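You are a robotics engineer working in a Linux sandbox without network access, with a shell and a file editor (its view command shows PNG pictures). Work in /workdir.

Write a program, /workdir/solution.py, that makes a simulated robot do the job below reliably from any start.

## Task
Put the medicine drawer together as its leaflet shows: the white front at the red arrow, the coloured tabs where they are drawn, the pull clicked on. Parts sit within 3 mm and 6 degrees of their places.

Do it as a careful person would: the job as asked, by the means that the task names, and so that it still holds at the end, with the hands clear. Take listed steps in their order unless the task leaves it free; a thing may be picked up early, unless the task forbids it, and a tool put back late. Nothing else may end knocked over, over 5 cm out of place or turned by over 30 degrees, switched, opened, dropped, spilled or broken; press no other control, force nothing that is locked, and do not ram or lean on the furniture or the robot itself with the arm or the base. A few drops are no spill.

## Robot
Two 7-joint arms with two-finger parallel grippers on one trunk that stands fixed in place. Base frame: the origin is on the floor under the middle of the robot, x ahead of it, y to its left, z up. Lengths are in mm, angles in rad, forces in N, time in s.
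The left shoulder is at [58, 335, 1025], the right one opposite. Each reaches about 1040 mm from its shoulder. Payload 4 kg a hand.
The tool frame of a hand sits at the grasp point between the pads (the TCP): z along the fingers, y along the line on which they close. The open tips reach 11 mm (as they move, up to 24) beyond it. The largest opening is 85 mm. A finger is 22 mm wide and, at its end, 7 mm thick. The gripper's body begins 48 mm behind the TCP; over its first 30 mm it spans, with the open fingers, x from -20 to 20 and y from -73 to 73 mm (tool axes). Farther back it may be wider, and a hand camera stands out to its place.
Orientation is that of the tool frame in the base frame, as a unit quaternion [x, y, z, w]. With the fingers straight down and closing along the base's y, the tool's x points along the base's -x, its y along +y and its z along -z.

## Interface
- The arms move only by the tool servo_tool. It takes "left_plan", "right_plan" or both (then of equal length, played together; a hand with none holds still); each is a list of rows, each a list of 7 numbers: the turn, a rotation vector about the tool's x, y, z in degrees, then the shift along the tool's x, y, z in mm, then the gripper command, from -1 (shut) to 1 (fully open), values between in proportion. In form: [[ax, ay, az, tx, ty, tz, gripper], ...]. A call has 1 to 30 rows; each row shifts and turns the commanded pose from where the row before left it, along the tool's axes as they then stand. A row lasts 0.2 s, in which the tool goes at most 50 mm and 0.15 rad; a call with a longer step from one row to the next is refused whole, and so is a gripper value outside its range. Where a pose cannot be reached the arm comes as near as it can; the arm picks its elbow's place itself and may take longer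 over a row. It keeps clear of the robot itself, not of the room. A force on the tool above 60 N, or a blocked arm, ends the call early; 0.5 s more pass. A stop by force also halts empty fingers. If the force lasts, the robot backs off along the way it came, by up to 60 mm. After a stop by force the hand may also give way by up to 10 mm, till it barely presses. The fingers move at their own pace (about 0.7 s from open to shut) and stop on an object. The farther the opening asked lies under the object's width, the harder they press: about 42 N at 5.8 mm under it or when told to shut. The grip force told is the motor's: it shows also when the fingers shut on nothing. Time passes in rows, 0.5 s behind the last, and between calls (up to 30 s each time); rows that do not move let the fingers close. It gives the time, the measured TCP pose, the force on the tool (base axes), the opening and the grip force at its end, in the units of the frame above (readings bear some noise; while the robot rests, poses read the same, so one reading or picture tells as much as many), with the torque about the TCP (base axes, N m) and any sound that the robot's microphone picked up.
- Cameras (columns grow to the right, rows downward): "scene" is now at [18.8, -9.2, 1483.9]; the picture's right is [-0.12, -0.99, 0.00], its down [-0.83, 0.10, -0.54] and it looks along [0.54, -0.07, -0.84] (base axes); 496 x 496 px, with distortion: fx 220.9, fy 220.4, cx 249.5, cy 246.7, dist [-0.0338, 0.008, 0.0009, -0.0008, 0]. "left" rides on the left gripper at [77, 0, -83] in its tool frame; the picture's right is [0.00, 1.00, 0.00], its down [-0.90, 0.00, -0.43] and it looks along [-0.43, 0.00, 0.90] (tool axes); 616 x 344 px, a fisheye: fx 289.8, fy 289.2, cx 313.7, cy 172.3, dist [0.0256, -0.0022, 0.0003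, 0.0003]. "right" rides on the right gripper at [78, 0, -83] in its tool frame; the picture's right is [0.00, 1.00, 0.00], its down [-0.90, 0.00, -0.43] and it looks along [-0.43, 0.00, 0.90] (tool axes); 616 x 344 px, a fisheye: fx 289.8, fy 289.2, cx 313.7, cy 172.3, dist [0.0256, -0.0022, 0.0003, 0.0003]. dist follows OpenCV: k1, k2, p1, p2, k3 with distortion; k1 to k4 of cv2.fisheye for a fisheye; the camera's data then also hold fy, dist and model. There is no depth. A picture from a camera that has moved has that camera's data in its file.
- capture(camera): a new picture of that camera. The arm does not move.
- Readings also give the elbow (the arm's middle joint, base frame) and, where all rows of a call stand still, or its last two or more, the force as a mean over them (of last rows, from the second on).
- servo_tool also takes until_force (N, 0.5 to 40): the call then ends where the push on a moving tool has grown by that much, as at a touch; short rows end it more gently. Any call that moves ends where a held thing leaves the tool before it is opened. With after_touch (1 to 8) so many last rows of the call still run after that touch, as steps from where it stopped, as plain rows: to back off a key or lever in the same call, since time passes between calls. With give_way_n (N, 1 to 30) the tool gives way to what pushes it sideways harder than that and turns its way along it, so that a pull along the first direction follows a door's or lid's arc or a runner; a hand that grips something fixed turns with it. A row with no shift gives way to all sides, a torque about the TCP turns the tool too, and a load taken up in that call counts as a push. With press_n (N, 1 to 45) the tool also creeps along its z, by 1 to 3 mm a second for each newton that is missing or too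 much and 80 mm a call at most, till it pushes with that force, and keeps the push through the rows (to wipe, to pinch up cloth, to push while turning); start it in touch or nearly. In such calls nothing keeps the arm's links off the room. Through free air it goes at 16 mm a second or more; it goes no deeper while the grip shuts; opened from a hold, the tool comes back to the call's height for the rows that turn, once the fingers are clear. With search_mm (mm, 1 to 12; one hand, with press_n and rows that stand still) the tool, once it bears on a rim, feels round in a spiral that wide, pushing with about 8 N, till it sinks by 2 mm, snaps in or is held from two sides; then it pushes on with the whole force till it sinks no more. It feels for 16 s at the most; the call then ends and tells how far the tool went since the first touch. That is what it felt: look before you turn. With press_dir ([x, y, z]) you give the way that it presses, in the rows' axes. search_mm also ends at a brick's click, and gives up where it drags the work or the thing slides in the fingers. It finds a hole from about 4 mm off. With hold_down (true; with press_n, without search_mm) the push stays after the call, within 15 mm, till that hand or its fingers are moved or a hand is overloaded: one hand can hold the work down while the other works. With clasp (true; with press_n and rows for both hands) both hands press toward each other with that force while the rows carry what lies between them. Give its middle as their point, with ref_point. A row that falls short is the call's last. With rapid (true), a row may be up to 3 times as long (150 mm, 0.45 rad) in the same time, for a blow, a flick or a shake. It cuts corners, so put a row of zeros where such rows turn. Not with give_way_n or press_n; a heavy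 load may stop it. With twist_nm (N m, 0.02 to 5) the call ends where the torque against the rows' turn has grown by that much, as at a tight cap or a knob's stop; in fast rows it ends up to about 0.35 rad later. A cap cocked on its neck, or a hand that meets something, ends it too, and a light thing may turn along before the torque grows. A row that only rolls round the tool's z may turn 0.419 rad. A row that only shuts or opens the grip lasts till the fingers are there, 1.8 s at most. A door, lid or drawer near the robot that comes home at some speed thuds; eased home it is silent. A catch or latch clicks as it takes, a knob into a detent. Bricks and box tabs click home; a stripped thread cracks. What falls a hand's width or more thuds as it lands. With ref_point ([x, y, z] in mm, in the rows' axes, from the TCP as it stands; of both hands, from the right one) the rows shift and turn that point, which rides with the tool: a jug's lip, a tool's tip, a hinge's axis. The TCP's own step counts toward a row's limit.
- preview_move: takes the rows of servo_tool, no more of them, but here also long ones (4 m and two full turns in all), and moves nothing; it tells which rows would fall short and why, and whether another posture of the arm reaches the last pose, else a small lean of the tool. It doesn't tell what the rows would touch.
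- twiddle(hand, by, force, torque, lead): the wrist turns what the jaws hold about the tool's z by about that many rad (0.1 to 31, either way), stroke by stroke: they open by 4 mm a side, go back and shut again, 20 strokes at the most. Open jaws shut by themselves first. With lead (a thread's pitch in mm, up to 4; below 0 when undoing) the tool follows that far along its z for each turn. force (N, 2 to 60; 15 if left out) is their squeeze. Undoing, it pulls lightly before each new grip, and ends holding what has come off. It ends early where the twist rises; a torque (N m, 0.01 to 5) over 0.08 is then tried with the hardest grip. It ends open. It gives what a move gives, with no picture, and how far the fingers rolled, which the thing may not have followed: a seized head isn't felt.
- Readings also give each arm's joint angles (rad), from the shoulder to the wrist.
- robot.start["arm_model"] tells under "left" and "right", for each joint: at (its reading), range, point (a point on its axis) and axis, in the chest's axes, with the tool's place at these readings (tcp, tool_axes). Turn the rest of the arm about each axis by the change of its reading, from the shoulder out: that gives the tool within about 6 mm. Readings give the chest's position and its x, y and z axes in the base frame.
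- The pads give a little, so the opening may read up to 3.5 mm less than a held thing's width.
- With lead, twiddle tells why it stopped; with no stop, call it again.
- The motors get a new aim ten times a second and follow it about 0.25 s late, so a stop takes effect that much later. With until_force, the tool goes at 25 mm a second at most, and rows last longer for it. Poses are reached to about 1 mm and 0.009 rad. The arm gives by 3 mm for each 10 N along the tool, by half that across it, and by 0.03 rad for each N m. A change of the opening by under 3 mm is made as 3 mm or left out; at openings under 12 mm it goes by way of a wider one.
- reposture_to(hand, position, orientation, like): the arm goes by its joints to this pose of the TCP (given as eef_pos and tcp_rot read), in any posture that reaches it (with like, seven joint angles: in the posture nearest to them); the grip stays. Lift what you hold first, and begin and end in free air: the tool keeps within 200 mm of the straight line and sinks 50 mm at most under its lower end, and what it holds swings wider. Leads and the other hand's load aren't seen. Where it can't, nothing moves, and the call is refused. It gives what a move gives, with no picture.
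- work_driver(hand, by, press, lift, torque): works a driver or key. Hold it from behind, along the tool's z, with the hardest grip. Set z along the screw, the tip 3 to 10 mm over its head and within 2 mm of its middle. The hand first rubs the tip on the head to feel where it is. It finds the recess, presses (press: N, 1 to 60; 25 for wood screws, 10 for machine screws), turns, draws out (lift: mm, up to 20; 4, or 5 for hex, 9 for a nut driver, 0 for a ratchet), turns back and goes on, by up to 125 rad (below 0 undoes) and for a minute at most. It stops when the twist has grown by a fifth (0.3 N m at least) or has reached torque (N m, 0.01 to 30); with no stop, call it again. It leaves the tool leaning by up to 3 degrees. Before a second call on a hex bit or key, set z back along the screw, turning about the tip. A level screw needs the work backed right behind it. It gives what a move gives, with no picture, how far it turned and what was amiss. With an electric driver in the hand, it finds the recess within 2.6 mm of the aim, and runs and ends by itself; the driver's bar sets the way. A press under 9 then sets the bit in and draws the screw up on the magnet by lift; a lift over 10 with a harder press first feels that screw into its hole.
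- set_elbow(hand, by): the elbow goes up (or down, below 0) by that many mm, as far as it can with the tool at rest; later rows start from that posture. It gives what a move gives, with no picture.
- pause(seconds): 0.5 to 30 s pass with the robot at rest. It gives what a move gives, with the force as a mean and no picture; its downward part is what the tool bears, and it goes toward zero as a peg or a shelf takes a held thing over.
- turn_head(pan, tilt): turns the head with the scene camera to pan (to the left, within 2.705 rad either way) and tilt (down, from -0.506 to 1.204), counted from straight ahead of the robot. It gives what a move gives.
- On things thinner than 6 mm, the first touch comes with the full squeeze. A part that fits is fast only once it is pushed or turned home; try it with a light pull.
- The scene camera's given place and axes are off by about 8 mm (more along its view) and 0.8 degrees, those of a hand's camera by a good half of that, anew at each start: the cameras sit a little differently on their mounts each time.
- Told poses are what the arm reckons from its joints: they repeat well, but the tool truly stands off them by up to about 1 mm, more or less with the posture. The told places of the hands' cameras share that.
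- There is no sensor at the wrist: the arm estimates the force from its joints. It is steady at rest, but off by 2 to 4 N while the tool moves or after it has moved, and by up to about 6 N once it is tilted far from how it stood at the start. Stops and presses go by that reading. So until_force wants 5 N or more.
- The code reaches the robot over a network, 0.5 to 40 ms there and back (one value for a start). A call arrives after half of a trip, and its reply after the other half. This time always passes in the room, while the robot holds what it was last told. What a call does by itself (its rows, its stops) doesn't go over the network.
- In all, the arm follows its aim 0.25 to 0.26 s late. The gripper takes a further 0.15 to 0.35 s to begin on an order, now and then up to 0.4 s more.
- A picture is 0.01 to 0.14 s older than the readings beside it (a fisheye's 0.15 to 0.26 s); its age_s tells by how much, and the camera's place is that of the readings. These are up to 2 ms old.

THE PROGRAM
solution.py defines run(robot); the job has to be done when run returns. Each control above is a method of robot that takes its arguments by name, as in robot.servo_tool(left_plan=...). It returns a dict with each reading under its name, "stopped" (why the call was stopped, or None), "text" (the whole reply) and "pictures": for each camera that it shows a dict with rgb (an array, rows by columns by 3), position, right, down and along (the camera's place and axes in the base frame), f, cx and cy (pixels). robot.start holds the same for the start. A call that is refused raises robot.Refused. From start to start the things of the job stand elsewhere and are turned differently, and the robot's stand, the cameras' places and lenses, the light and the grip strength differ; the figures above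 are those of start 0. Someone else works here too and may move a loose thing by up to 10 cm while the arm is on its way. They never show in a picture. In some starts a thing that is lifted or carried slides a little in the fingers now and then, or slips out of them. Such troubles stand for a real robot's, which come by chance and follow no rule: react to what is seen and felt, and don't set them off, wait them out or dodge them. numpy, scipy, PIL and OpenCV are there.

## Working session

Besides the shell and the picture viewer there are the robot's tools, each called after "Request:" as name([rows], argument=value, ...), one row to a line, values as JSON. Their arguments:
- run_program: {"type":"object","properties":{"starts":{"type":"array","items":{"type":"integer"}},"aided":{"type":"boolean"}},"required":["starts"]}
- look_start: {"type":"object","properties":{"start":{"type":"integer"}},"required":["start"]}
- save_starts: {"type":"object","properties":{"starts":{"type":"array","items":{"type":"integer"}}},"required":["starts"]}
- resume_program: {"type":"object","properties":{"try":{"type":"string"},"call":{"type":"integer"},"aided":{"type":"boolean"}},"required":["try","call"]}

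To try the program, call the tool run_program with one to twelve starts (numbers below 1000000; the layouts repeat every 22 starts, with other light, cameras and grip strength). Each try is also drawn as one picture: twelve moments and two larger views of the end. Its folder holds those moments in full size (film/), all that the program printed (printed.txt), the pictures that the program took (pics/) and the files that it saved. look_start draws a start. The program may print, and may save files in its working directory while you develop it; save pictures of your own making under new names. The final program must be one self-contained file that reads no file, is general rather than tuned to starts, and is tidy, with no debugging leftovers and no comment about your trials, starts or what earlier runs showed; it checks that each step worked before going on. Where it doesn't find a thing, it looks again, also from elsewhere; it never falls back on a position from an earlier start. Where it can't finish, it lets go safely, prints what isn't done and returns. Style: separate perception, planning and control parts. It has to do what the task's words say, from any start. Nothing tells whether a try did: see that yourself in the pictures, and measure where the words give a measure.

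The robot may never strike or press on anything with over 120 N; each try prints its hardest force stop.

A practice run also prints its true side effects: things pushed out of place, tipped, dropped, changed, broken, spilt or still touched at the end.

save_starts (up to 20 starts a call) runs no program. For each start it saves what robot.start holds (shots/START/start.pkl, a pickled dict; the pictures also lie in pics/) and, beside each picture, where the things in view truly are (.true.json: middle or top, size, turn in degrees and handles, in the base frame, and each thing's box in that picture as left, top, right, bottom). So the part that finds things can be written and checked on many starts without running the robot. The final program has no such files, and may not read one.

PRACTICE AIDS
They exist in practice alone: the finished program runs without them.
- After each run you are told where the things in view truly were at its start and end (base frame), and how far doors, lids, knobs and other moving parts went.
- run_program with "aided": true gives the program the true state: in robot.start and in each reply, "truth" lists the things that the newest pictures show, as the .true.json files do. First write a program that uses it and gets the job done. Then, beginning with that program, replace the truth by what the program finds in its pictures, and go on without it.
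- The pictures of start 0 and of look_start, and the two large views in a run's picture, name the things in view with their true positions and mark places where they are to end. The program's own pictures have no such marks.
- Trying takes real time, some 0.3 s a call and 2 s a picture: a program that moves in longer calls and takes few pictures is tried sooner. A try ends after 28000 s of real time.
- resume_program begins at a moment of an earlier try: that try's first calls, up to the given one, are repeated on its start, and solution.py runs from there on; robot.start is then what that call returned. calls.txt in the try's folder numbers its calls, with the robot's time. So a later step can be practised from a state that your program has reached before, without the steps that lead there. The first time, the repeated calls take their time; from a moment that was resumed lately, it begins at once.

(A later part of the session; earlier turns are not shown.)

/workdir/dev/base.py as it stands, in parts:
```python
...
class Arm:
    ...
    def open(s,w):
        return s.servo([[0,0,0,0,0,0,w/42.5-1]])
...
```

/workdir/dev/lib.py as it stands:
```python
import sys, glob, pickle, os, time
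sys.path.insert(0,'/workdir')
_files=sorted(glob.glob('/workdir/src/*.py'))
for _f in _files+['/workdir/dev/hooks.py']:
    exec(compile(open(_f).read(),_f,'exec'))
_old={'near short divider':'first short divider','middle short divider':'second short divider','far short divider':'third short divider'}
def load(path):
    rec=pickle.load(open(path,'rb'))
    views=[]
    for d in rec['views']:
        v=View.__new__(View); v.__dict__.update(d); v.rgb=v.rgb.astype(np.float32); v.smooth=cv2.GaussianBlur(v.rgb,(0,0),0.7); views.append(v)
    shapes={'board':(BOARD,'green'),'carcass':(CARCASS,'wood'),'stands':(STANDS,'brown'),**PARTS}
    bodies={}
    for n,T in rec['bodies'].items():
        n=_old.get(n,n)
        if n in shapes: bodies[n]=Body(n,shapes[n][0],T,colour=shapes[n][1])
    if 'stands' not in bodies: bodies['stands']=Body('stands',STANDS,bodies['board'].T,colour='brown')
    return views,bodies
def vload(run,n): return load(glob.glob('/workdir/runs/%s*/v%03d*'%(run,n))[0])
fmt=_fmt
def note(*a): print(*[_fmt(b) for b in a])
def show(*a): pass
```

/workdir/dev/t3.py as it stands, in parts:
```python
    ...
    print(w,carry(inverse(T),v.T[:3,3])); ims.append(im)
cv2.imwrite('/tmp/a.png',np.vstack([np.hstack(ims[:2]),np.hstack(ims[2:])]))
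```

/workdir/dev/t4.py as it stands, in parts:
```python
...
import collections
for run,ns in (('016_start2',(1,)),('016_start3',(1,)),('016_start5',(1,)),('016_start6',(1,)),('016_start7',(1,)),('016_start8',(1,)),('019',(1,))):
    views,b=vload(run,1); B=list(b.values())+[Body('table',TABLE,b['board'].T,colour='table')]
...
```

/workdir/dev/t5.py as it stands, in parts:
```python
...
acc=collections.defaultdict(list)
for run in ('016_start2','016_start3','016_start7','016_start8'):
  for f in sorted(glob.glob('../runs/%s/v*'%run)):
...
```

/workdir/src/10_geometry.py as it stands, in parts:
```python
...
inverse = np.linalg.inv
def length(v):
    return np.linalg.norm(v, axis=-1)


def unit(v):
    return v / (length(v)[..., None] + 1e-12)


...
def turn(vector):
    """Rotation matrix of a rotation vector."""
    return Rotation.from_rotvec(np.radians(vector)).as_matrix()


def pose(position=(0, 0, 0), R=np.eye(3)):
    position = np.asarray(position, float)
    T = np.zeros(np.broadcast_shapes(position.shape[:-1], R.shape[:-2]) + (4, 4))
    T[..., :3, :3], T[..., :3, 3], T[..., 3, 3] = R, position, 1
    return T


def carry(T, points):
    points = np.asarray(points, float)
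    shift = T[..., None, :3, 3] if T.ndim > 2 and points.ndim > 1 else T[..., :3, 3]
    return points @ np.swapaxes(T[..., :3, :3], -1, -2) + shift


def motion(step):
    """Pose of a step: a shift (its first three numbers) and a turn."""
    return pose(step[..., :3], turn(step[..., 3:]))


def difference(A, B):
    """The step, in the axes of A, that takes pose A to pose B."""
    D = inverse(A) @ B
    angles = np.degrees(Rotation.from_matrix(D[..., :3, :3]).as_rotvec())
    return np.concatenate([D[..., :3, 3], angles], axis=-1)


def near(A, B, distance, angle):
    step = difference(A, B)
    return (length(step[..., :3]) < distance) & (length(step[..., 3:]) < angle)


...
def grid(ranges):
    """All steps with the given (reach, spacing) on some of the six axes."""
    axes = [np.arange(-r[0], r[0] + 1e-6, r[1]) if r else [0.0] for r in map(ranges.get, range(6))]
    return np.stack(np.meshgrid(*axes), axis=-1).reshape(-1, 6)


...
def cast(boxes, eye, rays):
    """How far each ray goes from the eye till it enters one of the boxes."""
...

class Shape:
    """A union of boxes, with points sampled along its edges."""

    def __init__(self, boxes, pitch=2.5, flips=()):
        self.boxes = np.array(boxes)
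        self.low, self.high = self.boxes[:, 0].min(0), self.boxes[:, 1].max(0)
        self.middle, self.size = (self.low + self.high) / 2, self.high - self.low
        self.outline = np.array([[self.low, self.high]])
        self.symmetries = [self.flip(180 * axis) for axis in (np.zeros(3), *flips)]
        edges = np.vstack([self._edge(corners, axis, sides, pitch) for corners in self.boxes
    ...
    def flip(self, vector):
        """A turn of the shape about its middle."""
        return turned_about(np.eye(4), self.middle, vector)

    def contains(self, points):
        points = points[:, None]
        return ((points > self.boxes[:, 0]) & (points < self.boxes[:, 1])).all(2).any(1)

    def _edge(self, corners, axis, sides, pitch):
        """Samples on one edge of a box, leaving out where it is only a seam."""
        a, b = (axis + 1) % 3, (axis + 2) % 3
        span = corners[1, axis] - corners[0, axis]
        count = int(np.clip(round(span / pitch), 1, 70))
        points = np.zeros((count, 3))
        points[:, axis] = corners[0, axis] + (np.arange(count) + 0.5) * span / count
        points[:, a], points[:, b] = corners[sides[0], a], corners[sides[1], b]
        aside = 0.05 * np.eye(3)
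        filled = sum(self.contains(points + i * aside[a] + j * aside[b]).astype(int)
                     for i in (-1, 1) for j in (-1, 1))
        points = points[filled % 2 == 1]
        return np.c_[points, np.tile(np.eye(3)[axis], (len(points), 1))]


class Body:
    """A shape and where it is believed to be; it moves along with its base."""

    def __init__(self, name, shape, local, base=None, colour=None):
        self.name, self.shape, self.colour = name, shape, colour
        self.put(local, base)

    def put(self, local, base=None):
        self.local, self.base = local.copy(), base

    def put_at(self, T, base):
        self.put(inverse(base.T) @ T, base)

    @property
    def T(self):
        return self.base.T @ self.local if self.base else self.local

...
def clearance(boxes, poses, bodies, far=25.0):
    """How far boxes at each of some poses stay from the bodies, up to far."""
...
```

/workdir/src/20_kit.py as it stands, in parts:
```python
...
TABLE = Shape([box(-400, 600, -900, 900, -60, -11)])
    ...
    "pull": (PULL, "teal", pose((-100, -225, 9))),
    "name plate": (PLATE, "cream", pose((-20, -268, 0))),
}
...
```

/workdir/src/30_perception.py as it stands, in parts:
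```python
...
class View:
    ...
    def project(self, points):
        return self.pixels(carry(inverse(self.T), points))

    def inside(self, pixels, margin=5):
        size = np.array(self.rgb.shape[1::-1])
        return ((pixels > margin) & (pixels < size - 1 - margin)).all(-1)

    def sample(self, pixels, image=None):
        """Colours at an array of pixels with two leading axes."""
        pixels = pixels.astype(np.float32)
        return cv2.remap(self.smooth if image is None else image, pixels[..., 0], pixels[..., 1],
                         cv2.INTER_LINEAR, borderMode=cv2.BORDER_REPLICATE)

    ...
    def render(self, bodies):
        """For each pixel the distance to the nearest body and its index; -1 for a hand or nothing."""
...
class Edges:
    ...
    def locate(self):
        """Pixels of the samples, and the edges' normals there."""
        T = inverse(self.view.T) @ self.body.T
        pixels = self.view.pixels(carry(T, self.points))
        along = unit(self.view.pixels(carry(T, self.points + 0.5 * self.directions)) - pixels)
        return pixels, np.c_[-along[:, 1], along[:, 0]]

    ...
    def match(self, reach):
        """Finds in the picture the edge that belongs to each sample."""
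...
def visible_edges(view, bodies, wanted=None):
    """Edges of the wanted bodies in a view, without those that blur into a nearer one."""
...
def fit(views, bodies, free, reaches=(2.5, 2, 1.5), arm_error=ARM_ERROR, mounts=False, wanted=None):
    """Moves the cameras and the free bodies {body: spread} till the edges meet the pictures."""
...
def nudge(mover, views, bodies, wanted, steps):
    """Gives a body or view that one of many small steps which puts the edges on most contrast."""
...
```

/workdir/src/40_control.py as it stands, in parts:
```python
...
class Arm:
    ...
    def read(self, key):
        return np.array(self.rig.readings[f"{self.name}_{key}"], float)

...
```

```bash
cd /workdir; python3 - <<'EOF'
s=open('/workdir/src/10_geometry.py').read()
s=s.replace('''        return np.c_[points, np.tile(np.eye(3)[axis], (len(points), 1))]

''','''        return np.c_[points, np.tile(np.eye(3)[axis], (len(points), 1))]

    @functools.cached_property
    def skin(self):
        """Patches of the surface: their middles, and their areas as seen from each of the SIGHTS."""
        patches, pitch = [], np.sqrt(np.sort(self.size)[1:].prod() / 50)
        for (low, high), axis, side in itertools.product(self.boxes, range(3), (0, 1)):
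            counts = np.where(np.arange(3) == axis, 1, np.ceil((high - low) / pitch)).astype(int)
            cell = (high - low) / counts
            for index in np.ndindex(*counts):
                point, normal = low + (np.array(index) + 0.5) * cell, np.eye(3)[axis] * (2 * side - 1)
                point += normal * (cell[axis] / 2 + 0.01)
                if not self.contains(point[None])[0]:
                    area = np.maximum(SIGHTS @ normal, 0) * cell.prod() / cell[axis]
                    patches.append((point, area * np.isinf(cast(self.boxes, point, SIGHTS))))
        points, areas = map(np.array, zip(*patches))
        return points, areas.T

''')
s=s.replace('''class Shape:
''','''def directions(count):
    """Directions spread evenly over the sphere."""
    z, angle = 1 - (2 * np.arange(count) + 1) / count, np.arange(count) * np.pi * (3 - np.sqrt(5))
    return np.c_[np.sqrt(1 - z * z)[:, None] * np.c_[np.cos(angle), np.sin(angle)], z]


SIGHTS = directions(1500)


class Shape:
''')
s=s.replace('''    def contains(self, points):''','''    def lookalikes(self):
        """The turns that leave the shape's outline much as it is, but not the shape."""
        turns = [self.flip(v) for v in np.degrees(Rotation.create_group("O").as_rotvec())]
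        kept = []
        for T in sorted(turns, key=lambda T: -np.trace(T)):
            same = any(near(K @ S, T, 1, 1) for K in kept for S in self.symmetries)
            if not same and np.abs(np.abs(T[:3, :3]) @ self.size - self.size).max() < 5:
                kept.append(T)
        return kept

    def contains(self, points):''')
open('/workdir/src/10_geometry.py','w').write(s)
EOF
cat > src/32_search.py <<'EOF'
# Colours as log(red / green), log(blue / green) and log(brightness), each less the board's; then their spreads.
TINTS = {
    "green": ((0.0, 0.0, -0.1), (0.06, 0.035, 0.4)),
    "wood": ((0.49, -0.11, 0.35), (0.05, 0.055, 0.6)),
    "brown": ((0.55, -0.19, 0.1), (0.06, 0.09, 0.5)),
    "table": ((0.33, 0.17, 0.95), (0.035, 0.035, 0.3)),
    "white": ((0.34, 0.14, 0.9), (0.045, 0.045, 0.45)),
    "cream": ((0.36, 0.03, 0.85), (0.045, 0.045, 0.4)),
    "grey": ((0.30, 0.19, 0.45), (0.045, 0.05, 0.45)),
    "red": ((1.4, 0.11, 0.1), (0.25, 0.08, 0.45)),
    "yellow": ((0.52, -1.25, 0.45), (0.07, 0.28, 0.45)),
    "blue": ((-0.2, 0.7, 0.2), (0.12, 0.12, 0.45)),
    "teal": ((-0.68, 0.21, 0.1), (0.2, 0.05, 0.45)),
}


def tints(rgb):
    logs = np.log(rgb + 8)
    return np.stack([logs[..., 0] - logs[..., 1], logs[..., 2] - logs[..., 1], logs.mean(-1)], axis=-1)


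def unlikeness(tint, colour):
    mean, spread = TINTS[colour]
    return np.minimum(np.square((tint - mean) / spread).sum(-1), 14).astype(np.float32)


class Evidence:
    """How much more each pixel of a view looks like a part than like what is known to be there."""

    def __init__(self, view, part, others):
        self.view, self.shape = view, part.shape
        depth, label = view.render(others)
        colours = np.array([body.colour for body in others] + [""])[label]
        tint = tints(view.smooth)
        tint -= np.median(tint[colours == "green"], axis=0)
        known = np.full(label.shape, 14.0)
        for colour in set(colours.ravel()) - {""}:
            there = cv2.dilate((colours == colour).astype(np.uint8), np.ones((3, 3))) > 0
            known[there] = np.minimum(known[there], unlikeness(tint[there], colour))
        own = unlikeness(tint, part.colour)
        odds = np.clip((known - own) / 8, -1, 1) - 0.25 * (own > 12)
        self.odds = (np.maximum(odds, -1) * (label >= 0)).astype(np.float32)
        self.depth = np.where(label >= 0, depth, 0).astype(np.float32)
        self.blurred = functools.cache(lambda blur: cv2.GaussianBlur(self.odds, (0, 0), blur))

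    def at(self, local, odds):
        """The odds at points in the camera's frame, and whether the points are in view."""
        pixels = self.view.pixels(local)
        shown = self.view.inside(pixels, 0) & (length(local) < self.view.sample(pixels, self.depth) + 3)
        return self.view.sample(pixels, odds) * shown, shown

    def cover(self, poses, blur):
        """The odds summed over the part's outline, in square mm, roughly for each of many poses."""
        points, areas = self.shape.skin
        relative = (inverse(self.view.T) @ poses).astype(np.float32)
        sight = (unit(inverse(relative)[:, :3, 3] - self.shape.middle) @ SIGHTS.T).argmax(1)
        return (self.at(carry(relative, points), self.blurred(blur))[0] * areas[sight]).sum(1)

    def within(self, T):
        """The odds of the pixels in the part's outline at one pose."""
        pixels = self.view.project(carry(T, self.shape.points))
        low, high = np.maximum(pixels.min(0) - 2, 0).astype(int), np.maximum(pixels.max(0) + 3, 0).astype(int)
        crop = np.s_[low[1]:high[1], low[0]:high[0]]
        rays = self.view.rays()[crop].reshape(-1, 3) @ T[:3, :3]
        distance = cast(self.shape.boxes, carry(inverse(T), self.view.T[:3, 3]), rays)
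        return self.odds[crop].ravel()[distance < self.depth[crop].ravel() + 1.5]


def likely_points(evidence, frame, low, high):
    """The points in a box of a frame where the views agree that the part is."""
    axes = [np.arange(a, b, 5.0) for a, b in zip(low, high)]
    points = carry(frame, np.stack(np.meshgrid(*axes), axis=-1).reshape(len(axes[1]), -1, 3))
    total = votes = 0
    for e in evidence:
        odds, shown = e.at(carry(inverse(e.view.T), points), cv2.dilate(e.blurred(1.0), np.ones((3, 3))))
        total, votes = total + odds, votes + (odds > 0.3)
    return points[(total > 0.6) & (votes >= 2)], total[(total > 0.6) & (votes >= 2)]


def likely_poses(evidence, points, weights, obstacles, count=4):
    """The poses that cover most of the evidence, climbed to from random ones about the points."""
    shape, random = evidence[0].shape, np.random.default_rng(0)
    middle = pose(shape.middle)

    def score(centred, blur, solid=True):
        poses = centred.reshape(-1, 4, 4) @ inverse(middle)
        cover = np.maximum(sum(e.cover(poses, blur) for e in evidence), 0) + 1
        sunk = np.maximum(-clearance(shape.boxes, poses, obstacles, 0.1) - 1.5, 0) if solid else 0
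        return (cover * np.exp(-sunk / 8)).reshape(centred.shape[:-2])

    faces = Rotation.create_group("O").as_matrix()[random.integers(24, size=5000)]
    askew = random.normal(size=(5000, 3)) * random.choice([0, 10, 30], size=(5000, 1))
    R = turn(random.uniform(0, 360, (5000, 1)) * Z) @ turn(askew) @ faces
    chosen = random.choice(len(points), (5000, 2), p=weights ** 2 / (weights ** 2).sum())
    a, b = points[chosen[:, 0]], points[chosen[:, 1]]
    centred = pose(np.where(length(a - b)[:, None] < shape.size.max(), (a + b) / 2, a), R)
    centred = centred[np.argsort(-score(centred, 3.0, False))[:48]]
    for scale in np.geomspace(10, 1, 14):
        steps = random.normal(size=(len(centred), 30, 6)) * (random.random((len(centred), 30, 6)) < 0.5)
        steps *= scale * np.r_[np.full(3, 0.7), 60 / np.maximum(length(shape.size * (1 - np.eye(3))), 30)]
        steps[:, 0] = 0
        tried = centred[:, None] @ motion(steps.reshape(-1, 6)).reshape(len(centred), -1, 4, 4)
        scores = score(tried, 2.0 if scale > 4 else 1.0)
        order = np.argsort(-scores.max(1))[:max(12, int(0.85 * len(centred)))]
        centred = tried[order, scores.argmax(1)[order]]
    alike, kept = [S @ F for S in shape.lookalikes() for F in shape.symmetries], []
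    for T in centred @ inverse(middle):
        if not any(near(K @ F @ middle, T @ middle, 6, 12) for K in kept for F in alike):
            kept.append(T)
    return kept[:count]


def edge_votes(views, bodies, part):
    """For each visible edge sample of a part, from 0 to 1, how well the pictures confirm it."""
    votes = [np.zeros(0)]
    for e in (e for view in views for e in visible_edges(view, bodies, [part])):
        e.match(2)
        votes.append((np.abs(e.offsets) < 0.8) * e.weights)
    return np.concatenate(votes)


EOF
cat > dev/t6.py <<'EOF'
from lib import *
def crop(v,B,part,s=3,r=55):
    c=v.project(part.middle); im=cv2.resize(np.clip((v.rgb[...,::-1]/255)**0.8*255,0,255).astype(np.uint8),None,fx=s,fy=s,interpolation=cv2.INTER_CUBIC)
    for e in visible_edges(v,B,[part]):
        for p in (e.locate()[0]+0.5)*s-0.5: cv2.circle(im,(int(p[0]*8),int(p[1]*8)),6,(255,0,255),-1,cv2.LINE_AA,3)
    return cv2.getRectSubPix(im,(2*r*s,2*r*s),tuple(float(x) for x in np.clip(c,0,[615,343])*s))
rows=[]
for run,ns,name in (('016_start8',(12,13),'first short divider'),('016_start2',(13,14),'first short divider'),('016_start5',(1,),'pull'),('016_start6',(1,),'pull'),('016_start3',(36,37),'name plate')):
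    views=[]
    for n in ns: v,b=vload(run,n); views+=v
    part=b.pop(name); others=list(b.values()); table=Body('table',TABLE,b['board'].T,colour='table')
    t=time.time()
    for v in views:
        v.error[:]=np.eye(4); nudge(v,[v],others,others,grid({0:(4,.5),1:(4,.5)}))
    fit(views,others,{})
    ev=[Evidence(v,part,others+[table]) for v in views]; t1=time.time()
    P,w=likely_points(ev,b['board'].T,(-205,-345,-9),(185,345,110)); t2=time.time()
    Ts=likely_poses(ev,P,w,others+[table]); t3=time.time()
    print(run,len(P),'%.1f %.1f %.1f'%(t1-t,t2-t1,t3-t2))
    res=[]
    for k,T in enumerate(Ts):
      for F in part.shape.lookalikes()[:1 if k else None]:
        part.put(T@F); fit(views,others+[part],{part:(3,3,3,6,6,6)},(3,2,1.5),(.3,.3,.3,.05,.05,.05),wanted=[part])
        o=np.concatenate([e.within(part.T) for e in ev]); votes=edge_votes(views,others+[part],part)
        res.append((o.sum()+4*(votes-.4).sum(),part.T.copy()))
        note(k,o.sum(),o.mean(),votes.mean(),(votes-.4).sum(),difference(b['board'].T,part.T),clearance(part.shape.boxes,part.T,others))
    part.put(max(res,key=lambda r:r[0])[1]); print('%.1f'%(time.time()-t3))
    rows.append(np.hstack([crop(v,others+[part],part,*((2,80) if 'short' in name else (4,40))) for v in views]))
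cv2.imwrite('/tmp/a.png',np.vstack(rows))
EOF
cd dev; python3 t6.py
```

```text
016_start8 6756 1.8 0.1 1.3
0 12262.28 0.94 0.95 169.55 [4.12 157.08 2.45 105.85 1.01 145.46] [-0.20]
0 12177.33 0.93 0.83 128.25 [47.90 157.55 16.63 -0.27 -108.12 0.83] [-0.50]
1 11848.15 0.90 0.71 98.32 [48.00 152.89 15.98 1.70 -103.39 -0.44] [-0.74]
1.8
016_start2 3467 1.7 0.1 1.4
0 7192.03 0.69 0.08 -71.28 [-262.10 -137.60 47.32 -107.00 -12.89 -81.05] [19.09]
0 7201.01 0.69 0.08 -72.84 [-227.52 -106.90 43.89 48.16 -70.52 11.57] [18.95]
1 5535.68 0.58 0.38 -7.77 [-209.70 -112.02 -9.68 -92.12 -1.89 151.80] [25.00]
2 5914.40 0.64 0.05 -112.16 [-246.92 -110.65 33.15 -158.99 33.06 -75.52] [24.59]
3 7502.04 0.67 0.05 -70.63 [-254.56 -139.26 57.58 -31.22 86.76 49.92] [25.00]
3.1
016_start5 745 1.7 0.1 2.9
0 1858.96 0.87 0.72 117.33 [-119.94 -238.63 1.02 0.89 0.32 22.06] [0.53]
0 754.01 0.24 0.25 -37.19 [-149.32 -250.98 10.66 -17.97 88.06 16.38] [1.41]
0 692.97 0.22 0.31 -34.05 [-112.01 -237.03 25.69 21.31 -88.82 15.15] [-3.76]
0 787.70 0.28 0.31 -39.06 [-120.01 -239.11 41.42 175.77 33.71 -1.38] [1.53]
0 1375.33 0.74 0.26 -33.92 [-138.32 -247.12 38.32 30.35 -175.24 -0.10] [-0.65]
0 1125.74 0.48 0.24 -38.22 [-141.05 -250.07 -1.81 -10.26 -4.36 -155.95] [-6.39]
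0 1254.40 0.52 0.36 -12.48 [-148.02 -250.62 31.36 -119.25 -15.50 -110.84] [1.08]
0 1289.53 0.47 0.37 -12.41 [-112.28 -236.23 9.70 107.76 18.36 -118.82] [-2.15]
1 1461.24 0.60 0.30 -21.30 [-132.55 -242.70 37.85 -41.67 174.83 -6.23] [-2.76]
2 1687.18 0.78 0.49 41.11 [-117.88 -239.34 5.70 -13.34 -2.55 26.60] [-1.46]
3 1760.94 0.84 0.46 20.82 [-108.94 -237.34 20.50 147.07 30.37 -87.46] [-7.27]
6.9
016_start6 1361 1.7 0.1 2.7
0 4107.37 0.97 0.51 63.67 [-99.85 -193.70 9.47 -3.31 -16.81 -27.48] [0.38]
0 1515.88 0.23 0.07 -174.87 [-128.73 -180.67 11.59 16.01 75.51 -20.85] [-11.35]
0 1293.47 0.18 0.29 -63.20 [-101.10 -195.86 41.78 -23.56 -102.91 -20.77] [-10.67]
0 1402.85 0.23 0.16 -157.49 [-110.95 -190.79 43.94 170.35 -41.11 19.52] [-8.54]
0 3284.91 0.68 0.28 -45.12 [-125.49 -181.89 38.53 40.13 165.38 -2.92] [-0.87]
0 1385.42 0.22 0.13 -144.53 [-118.24 -184.74 6.68 -19.58 2.87 151.46] [-9.92]
0 2630.52 0.44 0.26 -63.14 [-132.89 -178.45 27.49 103.64 -26.73 119.05] [-0.29]
0 2903.80 0.51 0.20 -129.21 [-93.70 -198.17 19.21 -126.61 32.16 99.90] [-8.79]
1 3631.87 0.76 0.30 -43.52 [-120.45 -183.16 37.30 41.03 163.58 2.30] [-4.07]
2 3806.95 0.82 0.18 -140.01 [-96.70 -199.64 30.31 -143.00 36.38 59.62] [-5.34]
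6.2
016_start3 611 1.7 0.1 1.3
0 482.27 0.29 0.74 44.81 [195.15 202.08 39.40 -1.79 -162.35 -25.29] [25.00]
0 484.76 0.29 0.75 47.08 [185.80 212.01 5.88 -20.50 31.98 -174.86] [25.00]
1 482.56 0.30 0.66 35.95 [183.39 209.78 8.36 17.82 -24.09 173.53] [25.00]
2 566.85 0.41 0.42 3.33 [186.89 212.68 0.70 12.99 5.15 -5.00] [25.00]
2.6
```

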